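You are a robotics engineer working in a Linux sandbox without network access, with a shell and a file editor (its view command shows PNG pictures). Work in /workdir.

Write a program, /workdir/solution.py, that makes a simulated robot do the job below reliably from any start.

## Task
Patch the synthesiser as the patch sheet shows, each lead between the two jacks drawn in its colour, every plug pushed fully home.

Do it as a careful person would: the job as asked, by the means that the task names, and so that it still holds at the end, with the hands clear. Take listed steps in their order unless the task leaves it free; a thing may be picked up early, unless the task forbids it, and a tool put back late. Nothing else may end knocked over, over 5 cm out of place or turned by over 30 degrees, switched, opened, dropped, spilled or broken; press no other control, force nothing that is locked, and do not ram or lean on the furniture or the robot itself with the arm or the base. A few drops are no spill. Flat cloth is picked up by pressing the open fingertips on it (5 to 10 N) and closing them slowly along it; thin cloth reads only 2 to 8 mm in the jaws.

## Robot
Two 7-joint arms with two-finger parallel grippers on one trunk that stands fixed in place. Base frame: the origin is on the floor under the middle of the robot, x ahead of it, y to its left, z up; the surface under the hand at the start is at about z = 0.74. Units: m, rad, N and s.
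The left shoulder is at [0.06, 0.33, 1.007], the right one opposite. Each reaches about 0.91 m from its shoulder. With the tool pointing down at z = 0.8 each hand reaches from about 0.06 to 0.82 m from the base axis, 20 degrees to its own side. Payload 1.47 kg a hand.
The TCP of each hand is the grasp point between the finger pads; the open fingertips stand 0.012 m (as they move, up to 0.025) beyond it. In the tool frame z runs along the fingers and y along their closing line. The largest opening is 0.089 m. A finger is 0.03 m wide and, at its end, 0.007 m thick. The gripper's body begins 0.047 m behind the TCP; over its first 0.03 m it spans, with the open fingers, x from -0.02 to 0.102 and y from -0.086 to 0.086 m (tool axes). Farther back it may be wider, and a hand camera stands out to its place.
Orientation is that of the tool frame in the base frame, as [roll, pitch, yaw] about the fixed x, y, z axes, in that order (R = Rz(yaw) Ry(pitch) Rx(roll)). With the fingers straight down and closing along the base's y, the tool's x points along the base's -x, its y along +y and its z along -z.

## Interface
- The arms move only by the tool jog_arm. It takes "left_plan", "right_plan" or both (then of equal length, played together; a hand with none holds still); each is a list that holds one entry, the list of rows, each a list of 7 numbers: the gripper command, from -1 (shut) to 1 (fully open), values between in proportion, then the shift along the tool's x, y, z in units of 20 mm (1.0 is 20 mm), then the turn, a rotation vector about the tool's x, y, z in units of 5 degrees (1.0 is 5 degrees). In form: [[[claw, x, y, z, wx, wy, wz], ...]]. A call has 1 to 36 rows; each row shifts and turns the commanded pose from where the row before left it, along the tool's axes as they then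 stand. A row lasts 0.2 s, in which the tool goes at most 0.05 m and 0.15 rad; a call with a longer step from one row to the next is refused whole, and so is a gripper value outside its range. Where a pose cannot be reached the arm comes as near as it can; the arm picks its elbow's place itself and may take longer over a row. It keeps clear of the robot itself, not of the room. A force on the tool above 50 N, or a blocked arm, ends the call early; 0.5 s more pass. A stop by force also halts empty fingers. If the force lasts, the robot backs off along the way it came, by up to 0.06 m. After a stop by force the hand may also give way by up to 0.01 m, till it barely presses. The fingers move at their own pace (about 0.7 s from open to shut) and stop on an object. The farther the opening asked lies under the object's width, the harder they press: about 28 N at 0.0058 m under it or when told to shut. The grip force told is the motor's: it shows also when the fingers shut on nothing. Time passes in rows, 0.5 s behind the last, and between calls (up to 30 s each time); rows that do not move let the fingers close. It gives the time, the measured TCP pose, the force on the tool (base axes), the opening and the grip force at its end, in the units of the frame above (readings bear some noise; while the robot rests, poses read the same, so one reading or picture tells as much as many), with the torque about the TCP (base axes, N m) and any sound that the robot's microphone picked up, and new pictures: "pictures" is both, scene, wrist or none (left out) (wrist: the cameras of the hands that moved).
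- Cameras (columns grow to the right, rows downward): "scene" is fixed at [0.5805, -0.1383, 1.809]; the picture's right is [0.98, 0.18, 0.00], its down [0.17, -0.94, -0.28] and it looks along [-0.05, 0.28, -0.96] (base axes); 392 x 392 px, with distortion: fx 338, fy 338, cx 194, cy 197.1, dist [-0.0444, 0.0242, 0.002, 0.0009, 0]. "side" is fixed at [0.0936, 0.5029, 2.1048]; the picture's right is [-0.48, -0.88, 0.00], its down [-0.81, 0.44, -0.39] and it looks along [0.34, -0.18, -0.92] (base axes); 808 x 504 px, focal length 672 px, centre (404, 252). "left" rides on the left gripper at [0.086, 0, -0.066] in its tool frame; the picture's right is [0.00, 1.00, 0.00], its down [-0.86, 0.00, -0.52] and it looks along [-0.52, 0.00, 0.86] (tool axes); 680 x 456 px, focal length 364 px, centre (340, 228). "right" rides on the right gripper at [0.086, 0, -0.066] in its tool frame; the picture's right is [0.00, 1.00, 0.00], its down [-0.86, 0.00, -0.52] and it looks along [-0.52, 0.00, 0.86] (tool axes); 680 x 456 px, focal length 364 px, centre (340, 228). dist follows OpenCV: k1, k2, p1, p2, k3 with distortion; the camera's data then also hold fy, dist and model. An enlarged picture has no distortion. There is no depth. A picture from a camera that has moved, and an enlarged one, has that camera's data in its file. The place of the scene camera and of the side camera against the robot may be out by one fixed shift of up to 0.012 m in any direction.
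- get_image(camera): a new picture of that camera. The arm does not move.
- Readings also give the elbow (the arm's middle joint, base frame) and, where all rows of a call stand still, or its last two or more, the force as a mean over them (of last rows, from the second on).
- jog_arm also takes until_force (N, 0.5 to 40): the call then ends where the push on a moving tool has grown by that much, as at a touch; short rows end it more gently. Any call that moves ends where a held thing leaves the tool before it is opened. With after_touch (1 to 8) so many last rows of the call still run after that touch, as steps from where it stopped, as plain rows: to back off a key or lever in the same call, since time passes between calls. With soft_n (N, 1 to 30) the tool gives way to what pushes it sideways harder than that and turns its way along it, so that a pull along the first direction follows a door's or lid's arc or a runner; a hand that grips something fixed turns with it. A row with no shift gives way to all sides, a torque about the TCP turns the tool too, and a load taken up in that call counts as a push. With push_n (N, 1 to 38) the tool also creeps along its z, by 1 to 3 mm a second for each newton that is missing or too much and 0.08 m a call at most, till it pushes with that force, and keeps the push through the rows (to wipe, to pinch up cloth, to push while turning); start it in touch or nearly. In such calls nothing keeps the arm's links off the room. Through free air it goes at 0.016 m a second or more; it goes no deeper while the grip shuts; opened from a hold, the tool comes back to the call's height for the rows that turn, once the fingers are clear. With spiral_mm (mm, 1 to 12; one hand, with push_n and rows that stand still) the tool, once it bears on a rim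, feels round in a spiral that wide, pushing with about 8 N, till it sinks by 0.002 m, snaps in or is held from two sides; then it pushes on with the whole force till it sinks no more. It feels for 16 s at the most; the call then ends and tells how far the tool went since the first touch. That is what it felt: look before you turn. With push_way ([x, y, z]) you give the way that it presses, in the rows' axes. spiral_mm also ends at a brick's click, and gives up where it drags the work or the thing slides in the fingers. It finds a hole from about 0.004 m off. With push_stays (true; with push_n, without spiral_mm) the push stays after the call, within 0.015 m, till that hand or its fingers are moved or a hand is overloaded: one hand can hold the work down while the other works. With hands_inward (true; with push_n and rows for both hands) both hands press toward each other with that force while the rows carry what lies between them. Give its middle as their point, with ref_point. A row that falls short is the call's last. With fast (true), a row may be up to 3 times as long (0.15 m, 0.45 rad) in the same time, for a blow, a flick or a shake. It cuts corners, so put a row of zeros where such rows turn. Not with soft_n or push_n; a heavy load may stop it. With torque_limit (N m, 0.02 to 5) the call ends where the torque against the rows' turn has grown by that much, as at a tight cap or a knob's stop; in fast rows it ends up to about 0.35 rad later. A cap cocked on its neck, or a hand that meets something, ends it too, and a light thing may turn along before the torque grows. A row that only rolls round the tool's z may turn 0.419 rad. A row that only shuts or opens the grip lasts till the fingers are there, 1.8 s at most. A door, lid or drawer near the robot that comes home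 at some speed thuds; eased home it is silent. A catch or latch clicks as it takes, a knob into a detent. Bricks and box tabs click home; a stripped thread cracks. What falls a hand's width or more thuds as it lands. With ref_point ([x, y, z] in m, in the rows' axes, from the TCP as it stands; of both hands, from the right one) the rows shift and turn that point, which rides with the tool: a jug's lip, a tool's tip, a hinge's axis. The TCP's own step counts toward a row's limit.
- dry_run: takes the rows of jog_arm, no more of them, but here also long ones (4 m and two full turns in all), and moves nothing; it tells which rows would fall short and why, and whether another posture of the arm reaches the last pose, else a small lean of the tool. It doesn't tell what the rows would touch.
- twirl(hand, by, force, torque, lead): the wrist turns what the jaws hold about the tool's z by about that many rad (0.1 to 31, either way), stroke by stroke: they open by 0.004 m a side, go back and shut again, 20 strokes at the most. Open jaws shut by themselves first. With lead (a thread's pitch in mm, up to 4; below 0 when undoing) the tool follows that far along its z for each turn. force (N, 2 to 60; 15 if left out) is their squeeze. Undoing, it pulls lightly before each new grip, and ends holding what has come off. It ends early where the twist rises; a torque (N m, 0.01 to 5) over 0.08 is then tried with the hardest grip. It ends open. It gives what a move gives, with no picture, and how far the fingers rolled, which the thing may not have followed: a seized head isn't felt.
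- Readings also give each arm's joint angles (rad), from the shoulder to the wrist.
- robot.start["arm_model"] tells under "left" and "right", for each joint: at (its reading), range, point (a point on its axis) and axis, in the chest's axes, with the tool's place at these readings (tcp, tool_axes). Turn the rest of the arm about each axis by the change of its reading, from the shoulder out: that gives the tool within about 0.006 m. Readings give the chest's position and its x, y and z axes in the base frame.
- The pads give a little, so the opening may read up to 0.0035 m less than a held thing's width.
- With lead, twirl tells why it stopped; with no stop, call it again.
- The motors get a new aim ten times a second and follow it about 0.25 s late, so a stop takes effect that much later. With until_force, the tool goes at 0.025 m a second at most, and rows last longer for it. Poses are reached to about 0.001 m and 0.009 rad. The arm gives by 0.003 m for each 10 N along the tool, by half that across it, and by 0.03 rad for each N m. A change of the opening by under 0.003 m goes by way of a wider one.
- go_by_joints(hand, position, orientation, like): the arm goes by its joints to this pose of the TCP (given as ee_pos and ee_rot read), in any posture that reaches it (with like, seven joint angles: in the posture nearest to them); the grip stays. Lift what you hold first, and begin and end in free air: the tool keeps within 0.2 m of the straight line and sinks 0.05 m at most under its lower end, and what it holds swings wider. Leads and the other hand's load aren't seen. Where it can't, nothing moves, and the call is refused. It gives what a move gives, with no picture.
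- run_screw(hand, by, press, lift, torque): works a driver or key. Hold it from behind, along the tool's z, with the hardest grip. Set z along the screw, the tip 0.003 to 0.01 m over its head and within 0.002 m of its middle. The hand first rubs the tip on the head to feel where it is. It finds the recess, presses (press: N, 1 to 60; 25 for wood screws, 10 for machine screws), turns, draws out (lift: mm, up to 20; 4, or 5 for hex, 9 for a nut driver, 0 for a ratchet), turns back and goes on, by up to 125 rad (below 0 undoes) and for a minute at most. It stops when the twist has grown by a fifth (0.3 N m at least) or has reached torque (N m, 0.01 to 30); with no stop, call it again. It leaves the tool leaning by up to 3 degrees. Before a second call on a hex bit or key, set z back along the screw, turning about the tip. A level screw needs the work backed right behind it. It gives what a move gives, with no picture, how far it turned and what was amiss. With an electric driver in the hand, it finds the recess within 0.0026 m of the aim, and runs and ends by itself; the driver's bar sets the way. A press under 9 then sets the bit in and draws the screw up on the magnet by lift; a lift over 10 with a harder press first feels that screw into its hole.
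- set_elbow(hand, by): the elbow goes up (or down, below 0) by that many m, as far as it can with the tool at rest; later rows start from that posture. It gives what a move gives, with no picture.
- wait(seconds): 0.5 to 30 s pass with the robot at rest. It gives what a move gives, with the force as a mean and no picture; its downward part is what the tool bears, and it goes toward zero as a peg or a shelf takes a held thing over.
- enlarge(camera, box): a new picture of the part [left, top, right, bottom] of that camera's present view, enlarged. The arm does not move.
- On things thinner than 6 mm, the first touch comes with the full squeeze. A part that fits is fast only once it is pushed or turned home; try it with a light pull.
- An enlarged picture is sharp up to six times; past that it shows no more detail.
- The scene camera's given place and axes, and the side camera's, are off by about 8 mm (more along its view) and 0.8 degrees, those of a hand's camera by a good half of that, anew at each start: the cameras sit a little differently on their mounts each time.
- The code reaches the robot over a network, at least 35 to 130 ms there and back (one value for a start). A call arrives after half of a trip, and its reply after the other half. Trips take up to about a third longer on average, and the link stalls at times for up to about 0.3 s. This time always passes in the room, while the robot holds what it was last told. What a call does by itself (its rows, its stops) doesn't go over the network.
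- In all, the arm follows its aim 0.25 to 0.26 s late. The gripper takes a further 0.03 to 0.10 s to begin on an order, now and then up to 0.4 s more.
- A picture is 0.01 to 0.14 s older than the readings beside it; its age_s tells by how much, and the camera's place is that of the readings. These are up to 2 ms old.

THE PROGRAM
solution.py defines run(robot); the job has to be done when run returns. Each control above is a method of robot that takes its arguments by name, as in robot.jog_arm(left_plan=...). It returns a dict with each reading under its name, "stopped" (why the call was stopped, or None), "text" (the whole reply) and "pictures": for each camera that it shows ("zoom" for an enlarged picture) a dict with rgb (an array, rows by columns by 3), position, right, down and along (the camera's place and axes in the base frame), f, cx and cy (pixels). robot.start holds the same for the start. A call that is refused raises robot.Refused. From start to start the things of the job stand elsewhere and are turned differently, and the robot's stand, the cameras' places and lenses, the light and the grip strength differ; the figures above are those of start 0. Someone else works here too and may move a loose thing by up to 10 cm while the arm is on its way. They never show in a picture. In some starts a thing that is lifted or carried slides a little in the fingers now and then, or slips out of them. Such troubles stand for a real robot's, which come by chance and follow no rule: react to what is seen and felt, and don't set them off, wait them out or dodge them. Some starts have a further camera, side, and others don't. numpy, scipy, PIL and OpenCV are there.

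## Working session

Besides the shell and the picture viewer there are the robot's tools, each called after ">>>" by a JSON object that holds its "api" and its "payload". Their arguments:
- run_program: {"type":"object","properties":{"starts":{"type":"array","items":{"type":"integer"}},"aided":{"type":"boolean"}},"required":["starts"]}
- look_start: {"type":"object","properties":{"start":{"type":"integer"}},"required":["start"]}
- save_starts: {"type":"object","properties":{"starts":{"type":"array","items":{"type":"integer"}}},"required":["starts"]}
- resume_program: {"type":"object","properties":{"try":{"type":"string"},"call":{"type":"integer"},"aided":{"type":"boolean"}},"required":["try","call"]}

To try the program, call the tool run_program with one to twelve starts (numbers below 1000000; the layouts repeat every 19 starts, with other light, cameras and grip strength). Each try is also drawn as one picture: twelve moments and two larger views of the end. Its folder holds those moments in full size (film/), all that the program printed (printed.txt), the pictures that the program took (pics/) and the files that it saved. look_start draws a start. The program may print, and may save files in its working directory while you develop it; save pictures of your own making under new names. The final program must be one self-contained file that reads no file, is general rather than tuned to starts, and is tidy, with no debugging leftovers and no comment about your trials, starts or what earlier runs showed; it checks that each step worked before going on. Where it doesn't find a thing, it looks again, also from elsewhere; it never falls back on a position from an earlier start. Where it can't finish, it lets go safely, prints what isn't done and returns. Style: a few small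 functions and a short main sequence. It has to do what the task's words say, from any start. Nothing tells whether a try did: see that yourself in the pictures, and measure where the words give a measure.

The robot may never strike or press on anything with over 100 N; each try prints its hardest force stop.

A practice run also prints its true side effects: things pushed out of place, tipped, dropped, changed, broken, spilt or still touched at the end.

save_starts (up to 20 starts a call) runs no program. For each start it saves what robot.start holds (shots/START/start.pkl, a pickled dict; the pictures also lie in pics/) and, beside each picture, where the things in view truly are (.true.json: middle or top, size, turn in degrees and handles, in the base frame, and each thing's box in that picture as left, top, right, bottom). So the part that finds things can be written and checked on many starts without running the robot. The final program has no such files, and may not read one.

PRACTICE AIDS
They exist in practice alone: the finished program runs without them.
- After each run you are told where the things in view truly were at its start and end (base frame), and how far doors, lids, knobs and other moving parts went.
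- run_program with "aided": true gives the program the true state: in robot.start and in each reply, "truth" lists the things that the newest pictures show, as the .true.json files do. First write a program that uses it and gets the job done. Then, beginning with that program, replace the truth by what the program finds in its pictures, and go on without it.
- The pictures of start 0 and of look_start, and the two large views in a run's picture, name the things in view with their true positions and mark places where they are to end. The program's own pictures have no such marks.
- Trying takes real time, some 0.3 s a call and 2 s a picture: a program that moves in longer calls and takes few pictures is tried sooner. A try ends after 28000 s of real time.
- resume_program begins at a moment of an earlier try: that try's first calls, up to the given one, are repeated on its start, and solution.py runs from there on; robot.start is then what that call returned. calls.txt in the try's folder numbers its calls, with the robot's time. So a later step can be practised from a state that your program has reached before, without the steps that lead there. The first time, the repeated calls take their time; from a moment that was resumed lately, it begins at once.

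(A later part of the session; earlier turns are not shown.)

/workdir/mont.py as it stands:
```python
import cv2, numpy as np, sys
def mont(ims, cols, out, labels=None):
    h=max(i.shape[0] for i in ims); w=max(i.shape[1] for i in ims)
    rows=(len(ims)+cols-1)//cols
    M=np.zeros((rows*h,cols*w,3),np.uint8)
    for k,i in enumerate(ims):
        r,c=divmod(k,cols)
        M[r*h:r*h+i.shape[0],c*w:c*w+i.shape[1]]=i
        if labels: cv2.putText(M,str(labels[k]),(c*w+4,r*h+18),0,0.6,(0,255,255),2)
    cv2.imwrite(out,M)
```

```bash
cd /workdir && cat src/a_geo.py src/c_arm.py src/d_job.py
```

```text
"""Patch the synthesiser as its patch sheet shows.

The plugs lie flat and must go in upright, so each one changes hands: the right
hand holds it across its metal shaft while the left takes the barrel from behind.
A plug is given by its face (the middle of the barrel's front) and its way (the
direction of its tip). Angles given by name are in degrees.
"""
from collections import namedtuple

import cv2
import numpy as np
from scipy.optimize import least_squares
from scipy.spatial.transform import Rotation

UP = np.array([0.0, 0.0, 1.0])
SHOULDER = {"left": np.array([0.06, 0.33, 1.007]), "right": np.array([0.06, -0.33, 1.007])}
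CAMERA = np.array([0.086, 0.0, -0.066])
DESK, TRAY, PANEL = 0.74, 0.748, 0.791
SHAFT, BARREL, RADIUS = 0.030, 0.031, 0.0065
GRID = np.array([[(row - 1) * 0.038, (2.5 - column) * 0.05, 0] for column in range(6) for row in range(3)])
TONES = {"white": (1, 1, 0.97), "pink": (1, 0.65, 0.81), "red": (1, 0.26, 0.22), "orange": (1, 0.53, 0.2),
         "yellow": (1, 0.84, 0.21), "green": (0.35, 1, 0.47), "blue": (0.3, 0.53, 1), "purple": (0.76, 0.47, 1)}

Plug = namedtuple("Plug", "face way fit", defaults=[1.0])


class Mishap(Exception):
    """A step did not go as meant."""


# Geometry

class Pose(namedtuple("Pose", "place axes")):
    def moved(self, x=0.0, y=0.0, z=0.0):
        """The pose shifted along its own axes."""
        return Pose(self.place + self.axes @ (x, y, z), self.axes)

    def raised(self, height):
        return Pose(self.place + UP * height, self.axes)


def unit(v):
    return v / np.maximum(np.linalg.norm(v, axis=-1, keepdims=True), 1e-9)


def turn(vector):
    return Rotation.from_rotvec(vector).as_matrix()


def turn_between(a, b):
    """The rotation vector of the shortest turn from direction a to direction b."""
    axis = np.cross(a, b)
    return unit(axis) * np.arctan2(np.linalg.norm(axis), a @ b)


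def heading(azimuth, dip=0.0):
    a, d = np.radians([azimuth, dip])
    return np.array([np.cos(a) * np.cos(d), np.sin(a) * np.cos(d), -np.sin(d)])


def azimuth_of(v):
    return np.degrees(np.arctan2(v[1], v[0]))


def frame(z, x):
    """Axes with this z, and with x as near to the given one as can be."""
    z = unit(z)
    x = unit(x - z * (x @ z))
    return np.column_stack([x, np.cross(z, x), z])


def down(azimuth, tilt=0.0):
    """Fingers down, the camera on the side of azimuth; tilt swings the fingers to that side."""
    return frame(heading(azimuth, 90 - tilt), heading(azimuth, -tilt))


def across_plug(plug, fingers, along, depth):
    """The pose that pinches a plug crosswise, the camera on the side of its tip."""
    axes = frame(fingers - plug.way * (fingers @ plug.way), plug.way)
    return Pose(plug.face, axes).moved(x=along, z=-depth)


def looking_at(target, axes, distance, angle=22):
    """The pose whose camera sees target clear of the fingers."""
    sight = np.array([-np.sin(np.radians(angle)), 0, np.cos(np.radians(angle))])
    return Pose(target - axes @ (CAMERA + distance * sight), axes)


# Moving

def wrist_of(hand, pose):
    return pose.moved(z=-0.247).place - SHOULDER[hand]


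def within_reach(hand, pose):
    """The pose, leant about its grasp point as far as the arm needs to reach it."""
    for _ in range(30):
        wrist = wrist_of(hand, pose)
        along = wrist @ pose.axes[:, 2]
        if np.hypot(along, np.sqrt(wrist @ wrist - along ** 2) - 0.076) < 0.634:
            break
        pose = Pose(pose.place, turn(unit(np.cross(pose.axes[:, 2], wrist)) * 0.03) @ pose.axes)
    return pose


def wrist_roll(hand, pose):
    """Roughly the last joint's angle in this pose; its stops lie near plus and minus pi."""
    bend = np.cross(heading(azimuth_of(wrist_of(hand, pose)), 20), pose.axes[:, 2])
    return np.arctan2(-bend @ pose.axes[:, 0], -bend @ pose.axes[:, 1])


class Leg:
    """A straight move between two poses that rolls the way round which the wrist allows."""

    def __init__(self, hand, start, end, roll):
        self.start, self.shift = start, end.place - start.place
        self.swing = turn_between(start.axes[:, 2], end.axes[:, 2])
        self.twist = Rotation.from_matrix((turn(self.swing) @ start.axes).T @ end.axes).as_rotvec()[2]
        rolls = np.unwrap([roll] + [wrist_roll(hand, self.at(part)) for part in np.linspace(0, 1, 12)])
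        excess = 2 * np.pi * np.round(rolls[-1] / (2 * np.pi))
        self.twist, self.end_roll = self.twist - excess, rolls[-1] - excess

    def at(self, part):
        return Pose(self.start.place + self.shift * part, turn(self.swing * part) @ self.start.axes @ turn(UP * self.twist * part))

    def row_count(self, step, spin):
        return int(max(np.linalg.norm(self.shift) / step, np.hypot(np.linalg.norm(self.swing), self.twist) / spin)) + 1


class Arms:
    """The robot's two hands, with their cameras."""

    def __init__(self, robot):
        self.robot, self.reading = robot, robot.start
        self.opening = {hand: 0.03 for hand in SHOULDER}
        self.mounting = {hand: np.zeros(6) for hand in SHOULDER}
        self.cast = {hand: np.ones(3) for hand in SHOULDER}

    def pose(self, hand):
        return Pose(np.array(self.reading[hand + "_ee_pos"]), Rotation.from_euler("xyz", self.reading[hand + "_ee_rot"]).as_matrix())

    def width(self, hand):
        return self.reading[hand + "_grip_width"]

    def holds(self, hand):
        return self.opening[hand] == 0 and self.width(hand) > 0.002

    def look(self, hand):
        return View(self.robot.get_image(camera=hand)["pictures"][hand], self.mounting[hand], self.cast[hand])

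    def rows(self, goals, step, spin, rest):
        """The rows that take each hand through its goals, in step with the other."""
        paths = {hand: [self.pose(hand)] for hand in goals}
        rolls = {hand: self.reading[hand + "_joint angles"][6] * (1 if hand == "right" else -1) for hand in goals}
        for ends in zip(*goals.values()):
            legs = {hand: Leg(hand, paths[hand][-1], end, rolls[hand]) for hand, end in zip(goals, ends)}
            count = max(leg.row_count(step, spin) for leg in legs.values())
            for hand, leg in legs.items():
                paths[hand] += [leg.at((k + 1) / count) for k in range(count)]
                rolls[hand] = leg.end_roll
        return {hand: [[min(self.opening[hand] / 0.0445 - 1, 1), *((b.place - a.place) @ a.axes / 0.02).tolist(),
                        *(Rotation.from_matrix(a.axes.T @ b.axes).as_rotvec(degrees=True) / 5).tolist()]
                       for a, b in zip(path, path[1:] + path[-1:] * rest)] for hand, path in paths.items()}

    def play(self, rows, **options):
        """Run the rows; return why they were stopped, or None."""
        for first in range(0, len(next(iter(rows.values()))), 36):
            self.reading = self.robot.jog_arm(**{hand + "_plan": [rows[hand][first:first + 36]] for hand in rows}, **options)
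            if self.reading["stopped"]:
                break
        return self.reading["stopped"]

    def move(self, step=0.045, spin=0.25, rest=1, **goals):
        """Take the hands named to a pose, or through a list of poses."""
        goals = {hand: goal if isinstance(goal, list) else [goal] for hand, goal in goals.items()}
        stopped = self.play(self.rows(goals, step, spin, rest), fast=spin > 0.145)
        if stopped:
            raise Mishap(f"a move was stopped: {stopped}")
        for hand, goal in goals.items():
            if np.linalg.norm(self.pose(hand).place - goal[-1].place) > 0.02:
                raise Mishap(f"the {hand} hand fell short of its goal")

    def feel(self, hand, goal, force, step):
        """Move gently till the push has grown by force; tell whether it did."""
        return bool(self.play(self.rows({hand: [goal]}, step, 0.1, 0), until_force=force))

    def grip(self, hand, opening):
        self.opening[hand] = opening
        self.play({hand: [[min(opening / 0.0445 - 1, 1), 0, 0, 0, 0, 0, 0]]})
        return self.width(hand)


# The job

def flat(point):
    return np.array([point[0], point[1], 0.0])


def behind_plug(plug, camera_side):
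    """The pose that holds a barrel from behind, 10 mm of it showing."""
    return Pose(plug.face, frame(plug.way, camera_side)).moved(z=-0.0345)


class Patcher:
    def __init__(self, robot):
        self.arms = Arms(robot)
        self.panel = self.jacks = self.sheet = self.grasp = None
        self.tray_views, self.patched = {}, []

    def spot(self, ahead, left, height):
        """A point given from the middle of the panel, at a height over the floor."""
        return flat(self.panel.place) + (ahead, left, height)

    def rest_pose(self, hand):
        if hand == "left":
            return Pose(self.spot(-0.1, 0.08, 1.06), down(10))
        return Pose(self.spot(-0.02, -0.42, 1.02), down(120))

    def tray_pose(self, hand):
        if hand == "left":
            return within_reach(hand, looking_at(self.spot(0.03, 0.25, TRAY), down(-90, 10), 0.27))
        return within_reach(hand, looking_at(self.spot(0.07, -0.35, TRAY), down(165), 0.27))

    def find_panel(self):
        arms = self.arms
        for x, y in ((0.5, 0.16), (0.56, 0.04), (0.52, 0.28)):
            arms.move(left=Pose(np.array([x, y, 1.08]), down(-160 if y > 0.2 else 180)), right=Pose(np.array([0.5, -0.3, 1.02]), down(160)), spin=0.4)
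            guess = Pose(np.array([x + 0.07, y, PANEL]), np.eye(3))
            fit, self.panel, _ = find_grid(arms.look("left"), guess, 0.14, 20, nut_marks)
            if fit > 0.39:
                return
        raise Mishap("the synthesiser was not found")

    def survey(self):
        """Calibrate both cameras on the jacks, look into the trays and read the sheet."""
        arms, views = self.arms, []
        self.find_panel()
        for hand, left, sights in (("left", 0, ((-143, 0), (-90, 45), (37, 0))), ("right", -0.05, ((-90, -30), (90, 25), (180, 0)))):
            for azimuth, tilt in sights:
                arms.move(**{hand: looking_at(self.spot(0, left, PANEL), down(azimuth, tilt), 0.25)}, spin=0.35, rest=2)
                views.append((hand, arms.look(hand)))
            if hand == "left":
                arms.move(left=self.tray_pose("left"), spin=0.35)
        self.panel, arms.mounting = calibrate(views, self.panel)
        arms.cast = {hand: colour_cast(view, self.panel) for hand, view in views}
        self.jacks = grid_points(self.panel)
        for ahead, left, tilt in ((0.02, -0.01, -45), (0.0, -0.06, -40), (0.03, 0.03, -50)):
            arms.move(right=Pose(self.spot(ahead, left, 0.97), down(175, tilt)), rest=2)
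            self.sheet = read_sheet(arms.look("right"), self.panel)
            if self.sheet:
                break
        else:
            raise Mishap("the patch sheet could not be read")
        arms.move(right=self.tray_pose("right"), rest=2)
        self.tray_views = {hand: arms.look(hand) for hand in SHOULDER}

    def lying_plug(self, view, colour, apart_from=None):
        middle = view.place - view.axes @ (0, -0.15, 1) * (view.place[2] - TRAY) / (view.axes @ (0, -0.15, 1))[2]
        return find_plug([view], colour, Pose(middle + UP * 0.004, np.eye(3)), (0.2, 0.2, 0.006, 180, 0), apart_from)

    def choose_plug(self, hand, view, colour):
        """The plug whose cable, once it has changed hands, will curl away from the left hand's camera."""
        first = self.lying_plug(view, colour)
        second = self.lying_plug(view, colour, first)
        if second.fit < 0.5:
            return first
        on_right = np.cross(second.face - first.face, first.way)[2] > 0
        return first if on_right == (hand == "right") else second

    def pick(self, hand, view, colour):
        """Pinch a lying plug from above (the right hand its shaft, the left its barrel) and lift the lead."""
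        arms = self.arms
        along, thickness = (0.019, 0.0063) if hand == "right" else (-0.022, 0.013)

        def over(plug):
            bearing = azimuth_of(SHOULDER[hand] - plug.face)
            away = (azimuth_of(plug.way) - bearing + (0 if hand == "left" else -12)) % 360
            azimuth = bearing + (np.clip(away, 10, 350) if hand == "left" else 12 + min(away, 338))
            return within_reach(hand, Pose(plug.face + plug.way * along + UP * 0.0195, down(azimuth)))

        plug = self.choose_plug(hand, view, colour)
        if plug.fit < 0.5:
            raise Mishap(f"the {colour} lead was not seen")
        arms.opening[hand] = thickness + 0.017
        arms.move(**{hand: within_reach(hand, over(plug).raised(0.06))}, rest=2)
        plug = find_plug([view, arms.look(hand)], colour, Pose(plug.face, frame(UP, plug.way)), (0.015, 0.012, 0.012, 15, 0))
        if plug.fit < 0.5:
            raise Mishap(f"the {colour} lead is no longer where it was seen")
        arms.move(**{hand: over(plug).raised(0.008)}, step=0.02)
        arms.feel(hand, over(plug).raised(-0.008), 3, 0.002)
        arms.move(**{hand: arms.pose(hand).raised(0.0015)}, rest=0)
        if abs(arms.grip(hand, 0) - thickness) > 0.002:
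            arms.grip(hand, thickness + 0.017)
            arms.move(**{hand: arms.pose(hand).raised(0.06)})
            raise Mishap(f"the {colour} plug was not gripped")

    def handover_place(self, height):
        place = self.spot(0.09, -0.27, height)
        return np.array([min(place[0], 0.68), place[1], height])

    def fetch(self, colour):
        """Bring one plug of a lead into the right hand, held by its shaft."""
        arms = self.arms
        seen = {hand: self.lying_plug(view, colour) for hand, view in self.tray_views.items()}
        hand = max(seen, key=lambda name: seen[name].fit)
        sight = within_reach(hand, looking_at(seen[hand].face, down(-90 if hand == "left" else 160), 0.2))
        other = "left" if hand == "right" else "right"
        arms.move(**{hand: [within_reach(hand, Pose(flat(sight.place) + UP * 1.03, sight.axes)), sight], other: [self.rest_pose(other)] * 2}, spin=0.35, rest=2)
        self.pick(hand, arms.look(hand), colour)
        pose = arms.pose(hand)
        if hand == "right":
            arms.move(right=[within_reach(hand, pose.raised(0.15)), within_reach(hand, pose.raised(0.33))])
        else:
            self.pass_to_right(colour)

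    def pass_to_right(self, colour):
        """Carry the plug over the synthesiser and hand it, tip up, to the right hand."""
        arms, pose = self.arms, self.arms.pose("left")
        meeting = Plug(self.handover_place(1.2) - (0.04, 0, 0), UP)
        carry = across_plug(meeting, heading(-90), -0.022, 0.0195)
        high = Pose(self.spot(0, 0.15, 1.3), carry.axes)
        arms.move(left=[within_reach("left", pose.raised(0.12)), within_reach("left", Pose(flat(pose.place) + UP * 1.12, down(-90, 45))),
                        within_reach("left", high), within_reach("left", Pose(self.spot(0.03, -0.16, 1.28), carry.axes)), carry])
        held = Pose(arms.pose("left").moved(x=0.022, z=0.0195).place, arms.pose("left").axes)
        arms.opening["right"] = 0.04
        arms.move(right=across_plug(Plug(held.place, UP), heading(90), 0.019, 0.08), spin=0.35, rest=2)
        plug = find_plug([arms.look("left"), arms.look("right")], colour, held, (0.012, 0.001, 0.008, 0, 25))
        if plug.fit < 0.3:
            plug = Plug(held.place, held.axes[:, 0])
        arms.move(right=across_plug(plug, -held.axes[:, 2], 0.019, 0.014), step=0.02)
        if abs(arms.grip("right", 0) - 0.0063) > 0.002:
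            arms.grip("right", 0.04)
            raise Mishap(f"the right hand missed the {colour} plug")
        arms.grip("left", 0.04)
        arms.move(left=[arms.pose("left").moved(z=-0.1), Pose(self.spot(-0.1, 0.0, 1.12), down(-60, 20)), self.rest_pose("left")])

    def take(self, colour):
        """With the left hand, take the barrel of the plug that the right hand holds."""
        arms, right = self.arms, self.arms.pose("right")
        camera_side = right.axes[:, 1] * np.sign(right.axes[2, 1])
        guess = right.moved(x=-0.019, z=0.012)
        arms.opening["left"] = 0.04
        watch = behind_plug(Plug(guess.place, right.axes[:, 0]), camera_side).moved(x=0.05, z=-0.04)
        arms.move(left=[watch.moved(x=0.02, z=-0.03), watch], spin=0.35, rest=2)
        plug = find_plug([arms.look("left")], colour, guess, (0.012, 0.0005, 0.02, 0, 30))
        if plug.fit < 0.35:
            raise Mishap(f"the {colour} plug was not seen in the right hand")
        goal = behind_plug(plug, camera_side)
        arms.move(left=[goal.moved(x=0.03, z=-0.003), goal], step=0.015, spin=0.14)
        if abs(arms.grip("left", 0) - 0.013) > 0.002:
            arms.grip("left", 0.04)
            raise Mishap(f"the left hand missed the {colour} plug")
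        left, right = arms.pose("left"), arms.pose("right")
        way = unit(np.cross(left.axes[:, 1], right.axes[:, 1]))
        way *= np.sign(way @ plug.way)
        normals = np.array([left.axes[:, 1], right.axes[:, 1], way])
        face = np.linalg.solve(normals, np.sum(normals * [left.place, right.place, plug.face], axis=1))
        self.grasp = Plug((face - left.place) @ left.axes, way @ left.axes)
        arms.grip("right", 0.035)
        arms.move(right=arms.pose("right").moved(z=-0.09), rest=0)

    def present(self):
        self.arms.move(right=across_plug(Plug(self.handover_place(1.16), heading(0, 20)), heading(90), 0.019, 0.014), spin=0.2)

    def catch(self, colour):
        """With the right hand, catch the shaft of the plug that dangles from the left."""
        arms = self.arms
        hang = behind_plug(Plug(self.handover_place(1.23), heading(0, 10)), UP)
        guess = Pose(hang.place + (-0.04, 0, -0.285), frame(heading(90), -UP))
        arms.opening["right"] = 0.07
        arms.move(left=hang, right=guess.moved(x=0.019, z=-0.09), rest=4)
        plug = find_plug([arms.look("right")], colour, guess, (0.04, 0.059, 0.04, 30, 25))
        if plug.fit < 0.45:
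            raise Mishap(f"the {colour} lead's loose plug was not seen")
        arms.move(right=across_plug(Plug(plug.face, -UP), heading(90), 0.02, 0.05), rest=2)
        plug = find_plug([arms.look("right")], colour, Pose(plug.face, guess.axes), (0.015, 0.03, 0.025, 30, 25))
        if plug.fit < 0.45:
            raise Mishap(f"the {colour} lead's loose plug was lost from sight")
        arms.move(right=across_plug(plug, heading(90), 0.02, 0.008), step=0.02, rest=0)
        if abs(arms.grip("right", 0) - 0.0063) > 0.002:
            arms.grip("right", 0.07)
            raise Mishap(f"the right hand missed the {colour} lead's loose plug")

    def over_jack(self, jack, azimuth, height):
        """The left hand's pose that holds its plug upright with the tip this high over a jack."""
        axes = down(azimuth) @ turn(turn_between(self.grasp.way, UP))
        return Pose(jack + UP * (height + SHAFT) - axes @ self.grasp.face, axes)

    def insert(self, jack, azimuth):
        """Push the left hand's plug home, let go and rise clear."""
        arms = self.arms
        arms.move(left=self.over_jack(jack, azimuth, 0.015), step=0.025, rest=2)
        find_nut(arms.look("left"), jack, 0.004)
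        arms.move(left=self.over_jack(jack, azimuth, 0.005), step=0.01)
        if arms.feel("left", self.over_jack(jack, azimuth, -0.008), 4, 0.003):
            arms.play({"left": [[-1, 0, 0, 0, 0, 0, 0]] * 2}, push_n=12, spiral_mm=6)
        pressed = arms.feel("left", self.over_jack(jack, azimuth, -SHAFT - 0.008), 18, 0.004)
        depth = self.over_jack(jack, azimuth, 0).place[2] - arms.pose("left").place[2]
        if not pressed or depth < SHAFT - 0.005:
            raise Mishap("a plug did not go home")
        arms.grip("left", 0.026)
        pose = arms.pose("left")
        arms.move(left=[pose.raised(0.07), within_reach("left", pose.raised(0.2))], step=0.03)
        arms.look("left")

    def camera_azimuth(self, jack):
        """A side for the left hand's camera over this jack, clear of the leads already in."""
        def room(azimuth):
            camera = jack + heading(azimuth) * 0.08
            return min([np.linalg.norm(a + (b - a) * part - camera) for a, b in self.patched for part in np.linspace(0, 1, 6)], default=1)
        return max((115, 90, 0, -30), key=lambda azimuth: min(room(azimuth), 0.038))

    def patch_lead(self, colour):
        arms = self.arms
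        first, second = self.jacks[self.sheet[colour]]
        self.fetch(colour)
        self.present()
        self.take(colour)
        self.catch(colour)
        azimuth = self.camera_azimuth(first)
        waiting = across_plug(Plug(first + (-0.085, -0.14, 0.13), heading(225, 55)), heading(135), 0.019, 0.01)
        arms.move(left=within_reach("left", self.over_jack(first, azimuth, 0.17)), right=waiting, step=0.035, spin=0.18, rest=0)
        self.insert(first, azimuth)
        self.take(colour)
        arms.move(left=within_reach("left", self.over_jack(second, -60, 0.11)), right=self.rest_pose("right"), step=0.04, spin=0.25, rest=0)
        self.insert(second, -60)
        self.patched.append((first, second))


def run(robot):
    patcher = Patcher(robot)
    patcher.survey()
    for colour in sorted(patcher.sheet, key=lambda name: np.mean([k // 3 - 0.6 * (k % 3) for k in patcher.sheet[name]])):
        patcher.patch_lead(colour)
```

```bash
cd /workdir && cat src/b_vis.py src/z_dbg.py mk.sh lg.py
```

```text
# Seeing

class View:
    """A hand camera's picture, corrected for the camera's mounting and colour cast."""

    def __init__(self, picture, mounting=np.zeros(6), cast=np.ones(3)):
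        self.picture = picture
        self.rgb = (picture["rgb"] / cast).astype(np.float32)
        self.mount(mounting)

    def mount(self, mounting):
        axes = np.column_stack([self.picture[name] for name in ("right", "down", "along")])
        self.place, self.axes = self.picture["position"] + axes @ mounting[:3], axes @ turn(mounting[3:])
        return self

    def pixels(self, points):
        local = (points - self.place) @ self.axes
        centre = self.picture["cx"], self.picture["cy"]
        return local[..., :2] / np.maximum(local[..., 2:], 1e-3) * self.picture["f"] + centre

    def sample(self, points):
        """The picture's colours at a two-dimensional array of points in space; black outside it."""
        return cv2.remap(self.rgb, self.pixels(points).astype(np.float32), None, cv2.INTER_LINEAR)


def patch(pose, half_x, half_y, pitch):
    """A raster of points in the x-y plane of a pose."""
    nx, ny = int(half_x / pitch), int(half_y / pitch)
    i, j = np.mgrid[-nx:nx + 1, -ny:ny + 1]
    return pose.place + (i[..., None] * pose.axes[:, 0] + j[..., None] * pose.axes[:, 1]) * pitch


def ring_mean(image, inner, outer):
    """Each pixel's mean over the ring between two radii, in pixels."""
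    radius = np.hypot(*np.mgrid[-int(outer) - 1:int(outer) + 2, -int(outer) - 1:int(outer) + 2])
    kernel = np.clip(radius - inner + 0.5, 0, 1) * np.clip(outer - radius + 0.5, 0, 1)
    return cv2.filter2D(image, -1, (kernel / kernel.sum()).astype(np.float32))


def nut_marks(rgb):
    """Bright rings round dark holes, in a raster of one pixel to the millimetre."""
    grey = np.log(rgb.mean(axis=2) + 15)
    hole, rim, panel = (ring_mean(grey, *radii) for radii in ((-1, 2.6), (4.4, 6), (7.8, 9)))
    return np.clip(np.minimum(rim - hole, 1.5 * (rim - panel) + 0.1), 0, 0.5)


def dot_marks(rgb):
    """Inked discs on paper, in a raster of one pixel to the millimetre."""
    ink = np.log(rgb.min(axis=2) + 15)
    lightest_within = cv2.dilate(ink, cv2.getStructuringElement(cv2.MORPH_ELLIPSE, (9, 9)))
    return np.clip(ring_mean(ink, 11, 13) - lightest_within, 0, 0.3) * (rgb.max(axis=2) > 0)


def grid_points(pose):
    return pose.place + GRID @ pose.axes.T


def find_grid(view, guess, reach, swing, marks):
    """Slide, turn and scale the jack grid in its plane; return its mean mark, pose and points."""
    points = patch(guess, reach + 0.09, reach + 0.17, 0.001)
    marked = cv2.GaussianBlur(cv2.dilate(marks(view.sample(points)), np.ones((3, 3))), (0, 0), 1.5)
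    size, best = 2 * int(reach / 0.001) + 1, (-1,)
    corner = (np.array(marked.shape) - size) // 2
    for angle in np.radians(np.arange(-swing, swing + 1, 1.0)):
        for scale in np.arange(0.92, 1.09, 0.02):
            steps = np.round(GRID @ turn(UP * angle).T * scale / 0.001).astype(int)[:, :2] + corner
            total = sum(marked[i:i + size, j:j + size] for i, j in steps) / len(GRID)
            if total.max() > best[0]:
                found = points[tuple((steps + np.unravel_index(total.argmax(), total.shape)).T)]
                best = total.max(), Pose(found.mean(axis=0), guess.axes @ turn(UP * angle)), found
    return best


def find_nut(view, near, reach):
    """The middle of the empty jack within reach of a point, or None."""
    points = patch(Pose(near, np.eye(3)), reach + 0.01, reach + 0.01, 0.00025)
    rgb = view.sample(points)
    grey = np.log(rgb.mean(axis=2) + 15)
    hole, rim, panel = (ring_mean(grey, *radii) for radii in ((-1, 13.6), (16.8, 24.8), (29.6, 36)))
    mark = (np.minimum(rim - hole, 0.15 + rim - panel) + 2 * rim - hole - panel)[40:-40, 40:-40]
    i, j = np.unravel_index(mark.argmax(), mark.shape)
    if mark[i, j] > 0.4 and 0 < min(i, j) and max(i, j) < len(mark) - 1 and rgb[i + 10:i + 70, j + 10:j + 70].any(axis=2).all():
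        return points[i + 40, j + 40]
    return None


def calibrate(views, panel):
    """Fit the panel's pose and both cameras' mountings to the jacks seen in (hand, view) pairs."""
    def unpack(x):
        return Pose(x[:3], turn(UP * x[3])), {"left": x[4:10], "right": x[10:]}

    def misfit(x):
        pose, mounting = unpack(x)
        errors = [view.mount(mounting[hand]).pixels(grid_points(pose)[list(nuts)]) - list(nuts.values())
                  for hand, view, nuts in seen if nuts]
        return np.concatenate([np.concatenate(errors).ravel(), x[4:] / np.tile([0.008] * 3 + [0.016] * 3, 2)])

    x = np.r_[panel.place, np.radians(azimuth_of(panel.axes[:, 0])), np.zeros(12)]
    for first in (True, False):
        panel, mounting = unpack(x)
        seen = []
        for hand, view in views:
            view.mount(mounting[hand])
            guesses = find_grid(view, panel, 0.03, 3, nut_marks)[2] if first else grid_points(panel)
            nuts = [find_nut(view, guess, 0.004) for guess in guesses]
            seen.append((hand, view, {k: view.pixels(nut) for k, nut in enumerate(nuts) if nut is not None}))
        if sum(len(nuts) >= 8 for _, _, nuts in seen) < len(views) - 1:
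            raise Mishap("too few jacks were seen to calibrate the cameras")
        x = least_squares(misfit, x, loss="soft_l1", f_scale=0.5, x_scale=0.01).x
    return unpack(x)


def colour_cast(view, panel):
    """The tint that a camera gives to the neutral panel."""
    mean = view.sample(patch(panel, 0.038, 0.125, 0.001)).mean(axis=(0, 1))
    return mean / mean.mean()


def read_sheet(view, panel):
    """The two jacks (as indices of GRID) of each colour on the sheet behind the panel, or None."""
    guess = Pose(panel.place + (0.185, 0, 0.04), frame(heading(180, -15), UP))
    _, sheet, dots = find_grid(view, guess, 0.11, 6, dot_marks)
    jacks = {}
    for k, dot in enumerate(dots):
        around = view.sample(patch(Pose(dot, sheet.axes), 0.015, 0.015, 0.001))
        paper = np.percentile(around, 85, axis=(0, 1))
        ink = np.median(around[10:-10, 10:-10], axis=(0, 1)) / np.maximum(paper, 1)
        colour = min(TONES, key=lambda name: np.linalg.norm(ink / max(ink.max(), 0.01) - TONES[name]))
        if colour != "white" or ink.max() > 0.8:
            jacks.setdefault(colour, []).append(k)
    return jacks if jacks and all(len(pair) == 2 for pair in jacks.values()) else None


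def tone_of(rgb, haze=1):
    return (rgb + haze) / (rgb.max(axis=-1, keepdims=True) + haze)


def colour_match(rgb, colour):
    """How surely these colours are those of a lead of that colour, from 0 to 1."""
    tone, light = tone_of(rgb), rgb.max(axis=-1)
    own = np.linalg.norm(tone - TONES[colour], axis=-1)
    rival = np.min([np.linalg.norm(tone - TONES[other], axis=-1) for other in TONES if other != colour], axis=0)
    lit = np.clip((light - 30) / 90 if colour == "white" else light / 40, 0, 1)
    return np.clip(0.5 + (rival - own) / 0.15, 0, 1) * np.clip(2.3 - own / 0.15, 0, 1) * lit


def plug_scores(view, colour, faces, ways, gap):
    """How well each supposed plug fits the picture in colour and outline, up to 1."""
    sight = unit(faces - ways * BARREL / 2 - view.place)
    side = unit(np.cross(ways, sight))
    ahead = np.cross(sight, side)
    away = np.sum(ways * sight, axis=1, keepdims=True)
    basis = np.stack([ways, side, ahead * np.abs(away), ahead], axis=1)
    gap = max(gap, 1.8 * np.linalg.norm(faces[0] - view.place) / view.picture["f"])

    def colours(rows):
        """Rows give steps along the plug, across it, round the bulge of its ends, and ahead in the picture."""
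        return view.sample(faces[:, None] + np.array(rows) @ basis)

    def unlike(rows):
        rgb = colours(rows)
        shade = np.minimum(np.abs(np.log((rgb.max(axis=2) + 15) / (core.max(axis=2) + 15))), 1)
        tint = np.linalg.norm(tone_of(rgb, 10) - tone_of(core, 10), axis=2)
        return tint + shade * (0.1 + 0.55 * min(TONES[colour]) ** 2)

    def edge(rows, outward):
        return unlike(np.add(rows, outward)) - unlike(np.subtract(rows, outward))

    core = colours([(-along, across, 0, 0) for along in (0.008, 0.016, 0.024) for across in (-0.003, 0.003)])
    match, core = colour_match(core, colour).mean(axis=1), core.mean(axis=1, keepdims=True)
    left, right = (edge([(-along, sign * RADIUS, 0, 0) for along in np.linspace(0.002, 0.029, 7)], (0, sign * gap, 0, 0))
                   for sign in (1, -1))
    front, rim = (edge([(0, across, bulge, 0) for across in (-0.0045, 0.0045)], (0, 0, 0, gap)) for bulge in (0.0047, -0.0047))
    rear = edge([(-BARREL, across, -0.0038, 0) for across in (-0.0055, 0.0055)], (0, 0, 0, -gap))
    tail = unlike([(-0.039, across, -0.005, 0) for across in (-0.0065, 0.0065)]) - unlike([(-0.036, 0, -0.005, 0), (-0.04, 0, -0.005, 0)])
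    tip = unlike([(0.004, 0, RADIUS, 0), (0.01, 0, RADIUS, 0)]) - unlike([(-0.035, 0, -0.005, 0), (-0.039, 0, -0.005, 0)])
    left, right, front, rear, tail, tip = (np.tanh(part / 0.3).mean(axis=1)
                                           for part in (left, right, front + 0.6 * rim * (away < 0), rear, tail, tip))
    weakest = np.min([left, right, front, tail], axis=0)
    return match * (0.17 * (left + right + front) + 0.08 * (rear + tail + tip) + 0.25 * weakest)


def stands_out(view, colour, faces, ways):
    """A quick sieve: how far each supposed barrel has the colour and differs from both its sides."""
    middles = faces - ways * BARREL / 2
    side = unit(np.cross(ways, middles - view.place)) * 0.0105
    ahead, behind, left, right = (view.sample((middles + step).reshape(500, -1, 3)).reshape(-1, 3)
                                  for step in (ways * 0.009, ways * -0.009, side, -side))
    contrast = np.minimum(*(np.abs(beside - ahead).sum(axis=1) for beside in (left, right))) - np.abs(behind - ahead).sum(axis=1)
    return colour_match(ahead, colour) * np.tanh(2 * contrast / (ahead.sum(axis=1) + 10))


def find_plug(views, colour, guess, spread, apart_from=None):
    """The plug of a colour that fits the views best.

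    It is sought with its face near guess.place and its way near guess's x axis;
    spread bounds the shifts along x, y and z and the turns towards y and z.
    """
    def plugs(x):
        yaw, pitch = np.radians(x[:, 3:]).T
        local = np.column_stack([np.cos(yaw) * np.cos(pitch), np.sin(yaw) * np.cos(pitch), np.sin(pitch)])
        return guess.place + x[:, :3] @ guess.axes.T, local @ guess.axes.T

    def ranked(x, rate, count):
        faces, ways = plugs(x)
        score = np.mean([rate(view, faces, ways) for view in views], axis=0)
        if apart_from is not None:
            offset = faces - apart_from.face + (apart_from.way - ways) * BARREL / 2
            score[np.linalg.norm(np.cross(offset, apart_from.way), axis=1) + np.abs(offset @ apart_from.way) / 4 < 0.011] = -1
        return x[np.argsort(-score)[:count]], score.max()

    random, spread = np.random.default_rng(0), np.array(spread, float)
    x = random.uniform(-spread, spread, (300000 if spread[1] > 0.06 else 30000, 5))
    x, _ = ranked(x, lambda view, faces, ways: stands_out(view, colour, faces, ways), 4000)
    scatter = np.minimum(spread / 2, (0.004, 0.002, 0.004, 8, 8))
    for gap in np.geomspace(0.003, 0.0009, 12):
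        best, score = ranked(x, lambda view, faces, ways: plug_scores(view, colour, faces, ways, gap), 100)
        young = np.repeat(best, 10, axis=0)
        young += random.normal(0, 0.4, (len(young), 1)) * (random.permutation(young) - young) * (gap < 0.002)
        x = np.vstack([best, np.clip(young + random.normal(size=young.shape) * scatter, -spread, spread)])
        scatter *= 0.78
    return Plug(*(part[0] for part in plugs(best)), score)



# ---- practice only ----
import pickle as _pk, sys as _sys, time as _tm, traceback as _tb
_LOG=[]
def _who():
    f=_sys._getframe(2); out=[]
    while f:
        n=f.f_code.co_name
        if n in ('_main','run'): break
        if not n.startswith(('<','_')) and n not in('play',): out.append(n)
        f=f.f_back
    return '.'.join(out[::-1][-3:])
def _save(): _pk.dump(_LOG,open('log.pkl','wb'))
class _Proxy:
    def __init__(s,r): s._r=r; s.start=r.start; s.Refused=r.Refused
    def __getattr__(s,name):
        def _call(**k):
            who=_who(); t=_tm.time()
            try: o=getattr(s._r,name)(**k)
            except Exception as e:
                _LOG.append(dict(name='ERR',who=who,text=name+' '+repr(e),pics={})); raise
            rec={a:b for a,b in o.items() if a!='pictures'}
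            rec.update(name=name,who=who,real=_tm.time()-t,opts={a:(len(b[0]) if a.endswith('plan') else b) for a,b in k.items()},pics={})
            for c,p in (o.get('pictures') or {}).items():
                p['index']=len(_LOG); rec['pics'][c]={a:b for a,b in p.items() if a!='rgb'}
                cv2.imwrite(f'm_{len(_LOG):03d}_{c}.png',p['rgb'][...,::-1])
            _LOG.append(rec)
            if len(_LOG)%10==0: _save()
            return o
        return _call
def _plain(x):
    if isinstance(x,View): return ('view',x.picture.get('index'))
    if isinstance(x,(tuple,list)): return [_plain(a) for a in x]
    if isinstance(x,dict): return {a:_plain(b) for a,b in x.items()}
    return x.__name__ if callable(x) else x
def _spy(name):
    fn=globals()[name]
    def _w(*a,**k):
        who=_who(); t=_tm.process_time(); o=fn(*a,**k)
        if 'calibrate' not in who: _LOG.append(dict(name=name,who=who,args=_plain(a),kw=_plain(k),out=_plain(o),cpu=_tm.process_time()-t,pics={}))
        return o
    globals()[name]=_w
for _n in ('find_plug','find_nut','calibrate','read_sheet','colour_cast'): _spy(_n)
_P=[]
_init=Patcher.__init__
def _pinit(s,r): _init(s,r); _P.append(s)
Patcher.__init__=_pinit
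_over=Patcher.insert
def _ins(s,jack,*a,**k):
    _LOG.append(dict(name='note',who='insert',out=_plain((jack,tuple(s.grasp),a)),pics={})); return _over(s,jack,*a,**k)
Patcher.insert=_ins
_minit=Mishap.__init__
def _mi(s,*a): _LOG.append(dict(name='MISHAP',who=_who(),out=a,pics={})); _minit(s,*a)
Mishap.__init__=_mi
class _Enough(BaseException): pass
_lead=Patcher.patch_lead
_LIMIT=99
def _pl(s,*a,**k):
    if len(s.patched)>=_LIMIT: raise _Enough()
    _LOG.append(dict(name='note',who='lead',out=a,pics={})); return _lead(s,*a,**k)
Patcher.patch_lead=_pl
_main=run
def run(robot):
    r=_Proxy(robot)
    try: _main(r)
    except _Enough: pass
    except Exception as e:
        _LOG.append(dict(name='ERR',who='',text=_tb.format_exc(),pics={})); print('ERR',repr(e)[:200])
    for c in ('left','right'): r.get_image(camera=c)
    r.enlarge(camera='scene',box=[110,110,290,290])
    _save(); print('leads',len(_P[0].patched),'mishaps',sum(x['name']=='MISHAP' for x in _LOG))
#!/bin/bash
# mk.sh [LIMIT|final]
cd /workdir; cat src/a_geo.py src/b_vis.py src/c_arm.py src/d_job.py > P.py
if [ "$1" = final ]; then cp P.py solution.py; else (cat P.py; sed "s/^_LIMIT=99/_LIMIT=${1:-99}/" src/z_dbg.py) > solution.py; fi
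python3 -c "import solution" && wc -l solution.py
# lg.py RUN [from [to]] : compact log
import sys,glob
from u import *
from scipy.spatial.transform import Rotation as Rot
def f(v,n=3): return '('+','.join('%.*f'%(n,x) for x in v)+')'
def line(L,i,run=None):
    r=L[i]; n=r['name']; s=f"{i} {r['who']}"
    if n=='find_plug':
        face,way,fit=r['out']; s+=f" PLUG {r['args'][1]} fit {fit:.2f} {f(face)} way {f(way,2)}"
        tr=L[r['args'][0][-1][1]].get('truth')
        if tr:
            T=tplugs(tr)
            if len(T):
                e=T-(face-.005*way); e=e[np.linalg.norm(e,axis=1).argmin()]*1000
                if np.linalg.norm(e)<28: s+=' truth-est '+f(e,1)
        return s
    if n=='find_nut': return s+' NUT '+('None' if r['out'] is None else f((r['out']-r['args'][1])*1000,1))
    if n=='calibrate': return s+' CAL '+f(r['out'][0][0],4)
    if n in('read_sheet','note','MISHAP'): return s+' '+n+' '+str(r['out']).replace('array','').replace(' ','')[:200]
    if n=='ERR': return s+' ERR '+r['text'][-600:]
    if n=='colour_cast': return None
    if n in('get_image','enlarge'): return None
    s+=f" t={r['time_s']:.0f} r{r['real']:.0f}"
    hs=[h for h in('left','right') if h+'_plan' in r['opts'] or r['opts'].get('hand')==h]
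    for h in hs:
        s+=f" {h[0].upper()}{f(r[h+'_ee_pos'])} w{r[h+'_grip_width']*1000:.1f}"
        F=r[h+'_force']
        if np.linalg.norm(F)>2.5: s+=' F'+f(F,0)
        if '-q' in sys.argv: s+=' q'+f(r[h+'_joint angles'][2:],1)
    ex=[l for l in r['text'].split('\n') if l and not l.startswith(('left','right','chest','time','truth','head'))]
    if ex: s+=' '+' | '.join(ex)[:170]
    return s
if __name__=='__main__':
    a=[x for x in sys.argv[1:] if x!='-q']
    run=glob.glob('runs/'+a[0])[0][5:]; L=log(run)
    lo=int(a[1]) if len(a)>1 else 0; lo=lo if lo>=0 else max(len(L)+lo,0); hi=int(a[2]) if len(a)>2 else len(L)
    for i in range(lo,min(hi,len(L))):
        s=line(L,i)
        if s: print(s.replace('patch_lead.',''))
```

```bash
cd /workdir && python3 lg.py 006_start0; echo; python3 lg.py 006_start16 -20 -q; cat show.py u.py t12.py; ls runs runs/006_start0
```

```text
0 survey.find_panel.move t=4 r4 L(0.500,0.160,1.080) w29.5 R(0.500,-0.300,1.020) w29.5
2 survey.move t=6 r2 L(0.506,0.214,0.957) w29.5
4 survey.move t=8 r2 L(0.513,0.331,0.914) w29.5
6 survey.move t=10 r2 L(0.521,0.225,0.958) w29.5
8 survey.move t=13 r3 L(0.540,0.486,0.930) w29.5
9 survey.move t=16 r3 R(0.512,0.080,0.930) w29.5
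11 survey.move t=19 r2 R(0.513,0.105,0.945) w29.5
13 survey.move t=21 r1 R(0.505,0.170,0.956) w29.5
15 survey CAL (0.5195,0.2137,0.7909)
22 survey.move t=26 r5 R(0.539,0.203,0.970) w29.5
24 survey read_sheet {'purple':[0,7],'white':[1,5],'yellow':[3,11],'red':[4,8],'blue':[6,14],'pink':[9,16],'green':[10,13],'orange':[12,17]}
25 survey.move t=29 r5 R(0.575,-0.132,0.936) w29.5
28 lead note ('white',)
29 fetch.lying_plug PLUG white fit 0.58 (0.381,0.478,0.746) way (1.00,0.00,0.00)
30 fetch.lying_plug PLUG white fit 0.80 (0.620,-0.084,0.746) way (-1.00,0.04,0.00) truth-est (-8.5,-1.4,8.0)
31 fetch.move t=34 r6 L(0.419,0.291,1.062) w29.5 R(0.631,-0.088,0.864) w29.5
33 pick.choose_plug.lying_plug PLUG white fit 0.75 (0.619,-0.087,0.748) way (-1.00,0.00,0.00) truth-est (-6.5,0.8,6.0)
34 pick.choose_plug.lying_plug PLUG white fit 0.69 (0.642,-0.085,0.757) way (1.00,0.03,0.00) truth-est (-20.4,-0.5,-3.2)
35 fetch.pick.move t=38 r5 R(0.600,-0.087,0.828) w23.6
37 fetch.pick PLUG white fit 0.58 (0.618,-0.086,0.750) way (-1.00,0.03,0.00) truth-est (-5.7,0.0,4.4)
38 fetch.pick.move t=41 r7 R(0.596,-0.084,0.777) w23.6
39 fetch.pick.feel t=42 r7 R(0.598,-0.085,0.773) w23.6 stopped in row 5 (right hand): the force on the tool changed by as much as was asked; the commanded pose now lies on the row's line, as far along as the tool got
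40 fetch.pick.move t=43 r6 R(0.598,-0.085,0.774) w23.6
41 fetch.pick.grip t=44 r7 R(0.598,-0.085,0.775) w6.2
42 fetch.move t=47 r15 R(0.599,-0.084,1.105) w6.2
43 present.move t=51 r26 R(0.627,-0.072,1.153) w6.2
44 take.move t=54 r14 L(0.556,-0.057,1.230) w39.6
46 take PLUG white fit 0.64 (0.612,-0.051,1.158) way (0.94,-0.02,-0.34) truth-est (0.6,0.3,0.5)
47 take.move t=57 r14 L(0.581,-0.053,1.170) w39.6
48 take.grip t=58 r6 L(0.582,-0.052,1.170) w12.9
49 take.grip t=59 r5 R(0.627,-0.071,1.153) w34.7
50 take.move t=60 r6 R(0.626,-0.160,1.154) w34.7
51 catch.move t=62 r10 L(0.574,-0.057,1.237) w12.9 R(0.537,-0.145,0.932) w69.9
53 catch PLUG white fit 0.82 (0.522,-0.046,0.957) way (-0.02,-0.26,-0.97) truth-est (0.2,-1.5,-7.0)
54 catch.move t=64 r7 R(0.520,-0.097,0.936) w69.9
56 catch PLUG white fit 0.89 (0.524,-0.046,0.958) way (-0.05,-0.25,-0.97) truth-est (0.6,-0.7,-8.2)
57 catch.move t=66 r7 R(0.522,-0.058,0.941) w69.9
58 catch.grip t=67 r5 R(0.522,-0.058,0.941) w12.5
59 catch.grip t=68 r4 R(0.522,-0.059,0.941) w70.4
60 catch MISHAP ("therighthandmissedthewhitelead'slooseplug",)
61  ERR        ~~~~~^^^
  File "solution.py", line 658, in run
    patcher.patch_lead(colour)
    ~~~~~~~~~~~~~~~~~~^^^^^^^^
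  File "solution.py", line 719, in _pl
    _LOG.append(dict(name='note',who='lead',out=a,pics={})); return _lead(s,*a,**k)
                                                                    ~~~~~^^^^^^^^^^
  File "solution.py", line 643, in patch_lead
    self.catch(colour)
    ~~~~~~~~~~^^^^^^^^
  File "solution.py", line 606, in catch
    raise Mishap(f"the right hand missed the {colour} lead's loose plug")
<run_path>.Mishap: the right hand missed the white lead's loose plug


39 fetch.pick.feel t=43 r6 R(0.765,-0.187,0.774) w23.1 q(-0.4,0.9,0.4,1.1,0.1) stopped in row 5 (right hand): the force on the tool changed by as much as was asked; the commanded pose now lies on the row's line, as far along as the tool got
40 fetch.pick.move t=44 r4 R(0.765,-0.187,0.775) w23.1 q(-0.4,0.9,0.4,1.1,0.1)
41 fetch.pick.grip t=45 r6 R(0.765,-0.187,0.775) w5.9 q(-0.4,0.9,0.4,1.1,0.1)
42 fetch.move t=47 r15 R(0.765,-0.187,1.106) w5.9 q(-0.4,0.9,0.3,1.3,0.1)
43 present.move t=50 r14 R(0.697,-0.184,1.152) w5.9 q(0.0,1.2,1.5,1.7,0.0)
44 take.move t=53 r17 L(0.627,-0.172,1.230) w39.6 q(0.1,1.1,-1.2,1.0,1.4)
46 take PLUG white fit 0.42 (0.669,-0.178,1.162) way (0.94,0.05,-0.34) truth-est (-13.7,12.6,5.6)
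47 take.move t=56 r14 L(0.635,-0.180,1.175) w39.6 q(0.1,1.1,-1.3,1.0,1.5)
48 take.grip t=57 r7 L(0.637,-0.176,1.175) w13.6 F(-3,7,1) q(0.1,1.1,-1.3,1.0,1.5)
49 take.grip t=58 r7 R(0.696,-0.183,1.152) w35.0 q(0.0,1.2,1.5,1.7,0.0)
50 take.move t=59 r7 R(0.697,-0.273,1.151) w35.0 q(-0.0,1.0,1.5,1.9,0.1)
51 catch.move t=61 r10 L(0.647,-0.171,1.236) w12.9 q(0.0,1.1,-1.4,0.9,1.5) R(0.606,-0.262,0.931) w69.8 q(-0.1,1.6,1.4,1.9,0.7)
53 catch PLUG white fit 0.26 (0.665,-0.211,0.937) way (-0.50,-0.10,-0.86)
54 catch MISHAP ("thewhitelead'slooseplugwasnotseen",)
55  ERR   try: _main(r)
         ~~~~~^^^
  File "solution.py", line 658, in run
    patcher.patch_lead(colour)
    ~~~~~~~~~~~~~~~~~~^^^^^^^^
  File "solution.py", line 719, in _pl
    _LOG.append(dict(name='note',who='lead',out=a,pics={})); return _lead(s,*a,**k)
                                                                    ~~~~~^^^^^^^^^^
  File "solution.py", line 643, in patch_lead
    self.catch(colour)
    ~~~~~~~~~~^^^^^^^^
  File "solution.py", line 598, in catch
    raise Mishap(f"the {colour} lead's loose plug was not seen")
<run_path>.Mishap: the white lead's loose plug was not seen

import sys, glob
from mont import *
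d=glob.glob(f'runs/{sys.argv[1]}*')[0]+'/'
sc=float(sys.argv[2]); cols=int(sys.argv[3]); fs=sys.argv[4:]
ims=[]
for f in fs:
    g=glob.glob(d+'m_'+f+'*')+glob.glob(d+'pics/'+f+'*.png')+glob.glob(d+f+'*')
    im=cv2.imread(g[0]); s=sc*456/im.shape[0]; ims.append(cv2.resize(im,None,fx=s,fy=s,interpolation=cv2.INTER_AREA))
mont(ims,cols,'v/a.png',fs)
import pickle,cv2,numpy as np,glob,time
from mont import mont
np.set_printoptions(precision=4,suppress=True,linewidth=200)
_L={}
def log(run):
    if run not in _L: _L[run]=pickle.load(open(f'runs/{run}/log.pkl','rb'))
    return _L[run]
def load(run,i):
    L=log(run); k=[c for c in L[i]['pics'] if c!='scene'][-1]
    p=dict(L[i]['pics'][k]); p['rgb']=cv2.imread(f'runs/{run}/m_{i:03d}_{k}.png')[...,::-1].copy(); return p
def tplugs(tr): return np.array([t['centre'] for t in tr if 'plug' in t['name']])
def draw(im,v,pl,col=(0,255,0)):
    s=np.cross(pl.way,pl.face-v.place); s/=np.linalg.norm(s)
    q=v.pixels(np.array([pl.face+s*.0065,pl.face-pl.way*.031+s*.0065,pl.face-pl.way*.031-s*.0065,pl.face-s*.0065,pl.face,pl.face+pl.way*.03,pl.face]))
    cv2.polylines(im,[np.round(q*8).astype(np.int32)],True,col,1,cv2.LINE_AA,3)
from P import *
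from u import *
cal=pickle.load(open('cal5.pkl','rb')); ims=[]
def crop(v,p,z=6,h=32):
    c=v.pixels(p.face-p.way*.01); pic=dict(v.picture)
    M=np.array([[z,0,-z*(c[0]-h)],[0,z,-z*(c[1]-h*1.4)]]); im=cv2.warpAffine(pic['rgb'][...,::-1],M,(2*h*z,int(2.8*h*z)),flags=cv2.INTER_CUBIC)
    class W:
        place=v.place
        def pixels(s,q): return v.pixels(q)*z+M[:,2]
    draw(im,W(),p); return im
if __name__=='__main__':
  for s,i,h,col,n in ((0,22,'right','red',0),(16,22,'right','red',0),(16,22,'right','white',1),(0,22,'right','orange',0),(3,11,'left','white',0),(1,11,'left','white',0),(11,11,'left','white',0),(0,22,'right','pink',0),(3,11,'left','yellow',1),(11,22,'right','green',1)):
    panel,mt,cast=cal[s]; S=panel[0]; v=View(load(f'005_start{s}',i),mt[h],cast[h]); c=S+((.11,-.35,0) if h=='right' else (.05,.26,0))
    g=Pose(np.r_[c[:2],TRAY+RADIUS],np.eye(3)); p=None
    for k in range(n+1): p=find_plug([v],col,g,(.18,.2,0,180,0),p) or p
    ims.append(crop(v,p,4))
  mont(ims,5,'v/a.png')
runs:
002_start0
003_start0
004_start0
005_start0
005_start1
005_start11
005_start15
005_start16
005_start3
005_start5
005_start8
006_start0
006_start16

runs/006_start0:
calls.txt
film
film.png
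log.pkl
m_001_left.png
m_003_left.png
m_005_left.png
m_007_left.png
m_010_right.png
m_012_right.png
m_014_right.png
m_023_right.png
m_026_left.png
m_027_right.png
m_032_right.png
m_036_right.png
m_045_left.png
m_052_right.png
m_055_right.png
m_062_left.png
m_063_right.png
m_064_zoom.png
pics
printed.txt
solution.py
```

```bash
cd /workdir && python3 show.py 006_start0 1 2 045_left 052_right 055_right 036_right && cp v/a.png v/b.png && python3 show.py 006_start16 1 2 045_left 052_right 056_left 036_right; python3 lg.py 006_start16 25 40
```

```text
25 survey.move t=27 r6 R(0.680,-0.249,0.933) w30.2
28 lead note ('white',)
29 fetch.lying_plug PLUG white fit 0.74 (0.483,0.365,0.746) way (1.00,0.00,0.00)
30 fetch.lying_plug PLUG white fit 0.89 (0.716,-0.182,0.746) way (-1.00,0.01,0.00) truth-est (-4.1,-1.9,8.0)
31 fetch.move t=32 r7 L(0.522,0.181,1.060) w29.6 R(0.727,-0.185,0.866) w30.2
33 pick.choose_plug.lying_plug PLUG white fit 0.83 (0.745,-0.185,0.749) way (1.00,-0.02,0.00) truth-est (-23.5,1.1,4.9)
34 pick.choose_plug.lying_plug PLUG white fit 0.79 (0.711,-0.217,0.755) way (-1.00,0.05,0.00) truth-est (1.3,0.2,-1.1)
35 fetch.pick.move t=39 r10 R(0.763,-0.185,0.829) w23.1
37 fetch.pick PLUG white fit 0.68 (0.745,-0.186,0.750) way (1.00,-0.05,0.00) truth-est (-22.9,1.7,4.4)
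38 fetch.pick.move t=41 r8 R(0.763,-0.189,0.778) w23.1
39 fetch.pick.feel t=43 r6 R(0.765,-0.187,0.774) w23.1 stopped in row 5 (right hand): the force on the tool changed by as much as was asked; the commanded pose now lies on the row's line, as far along as the tool got
```

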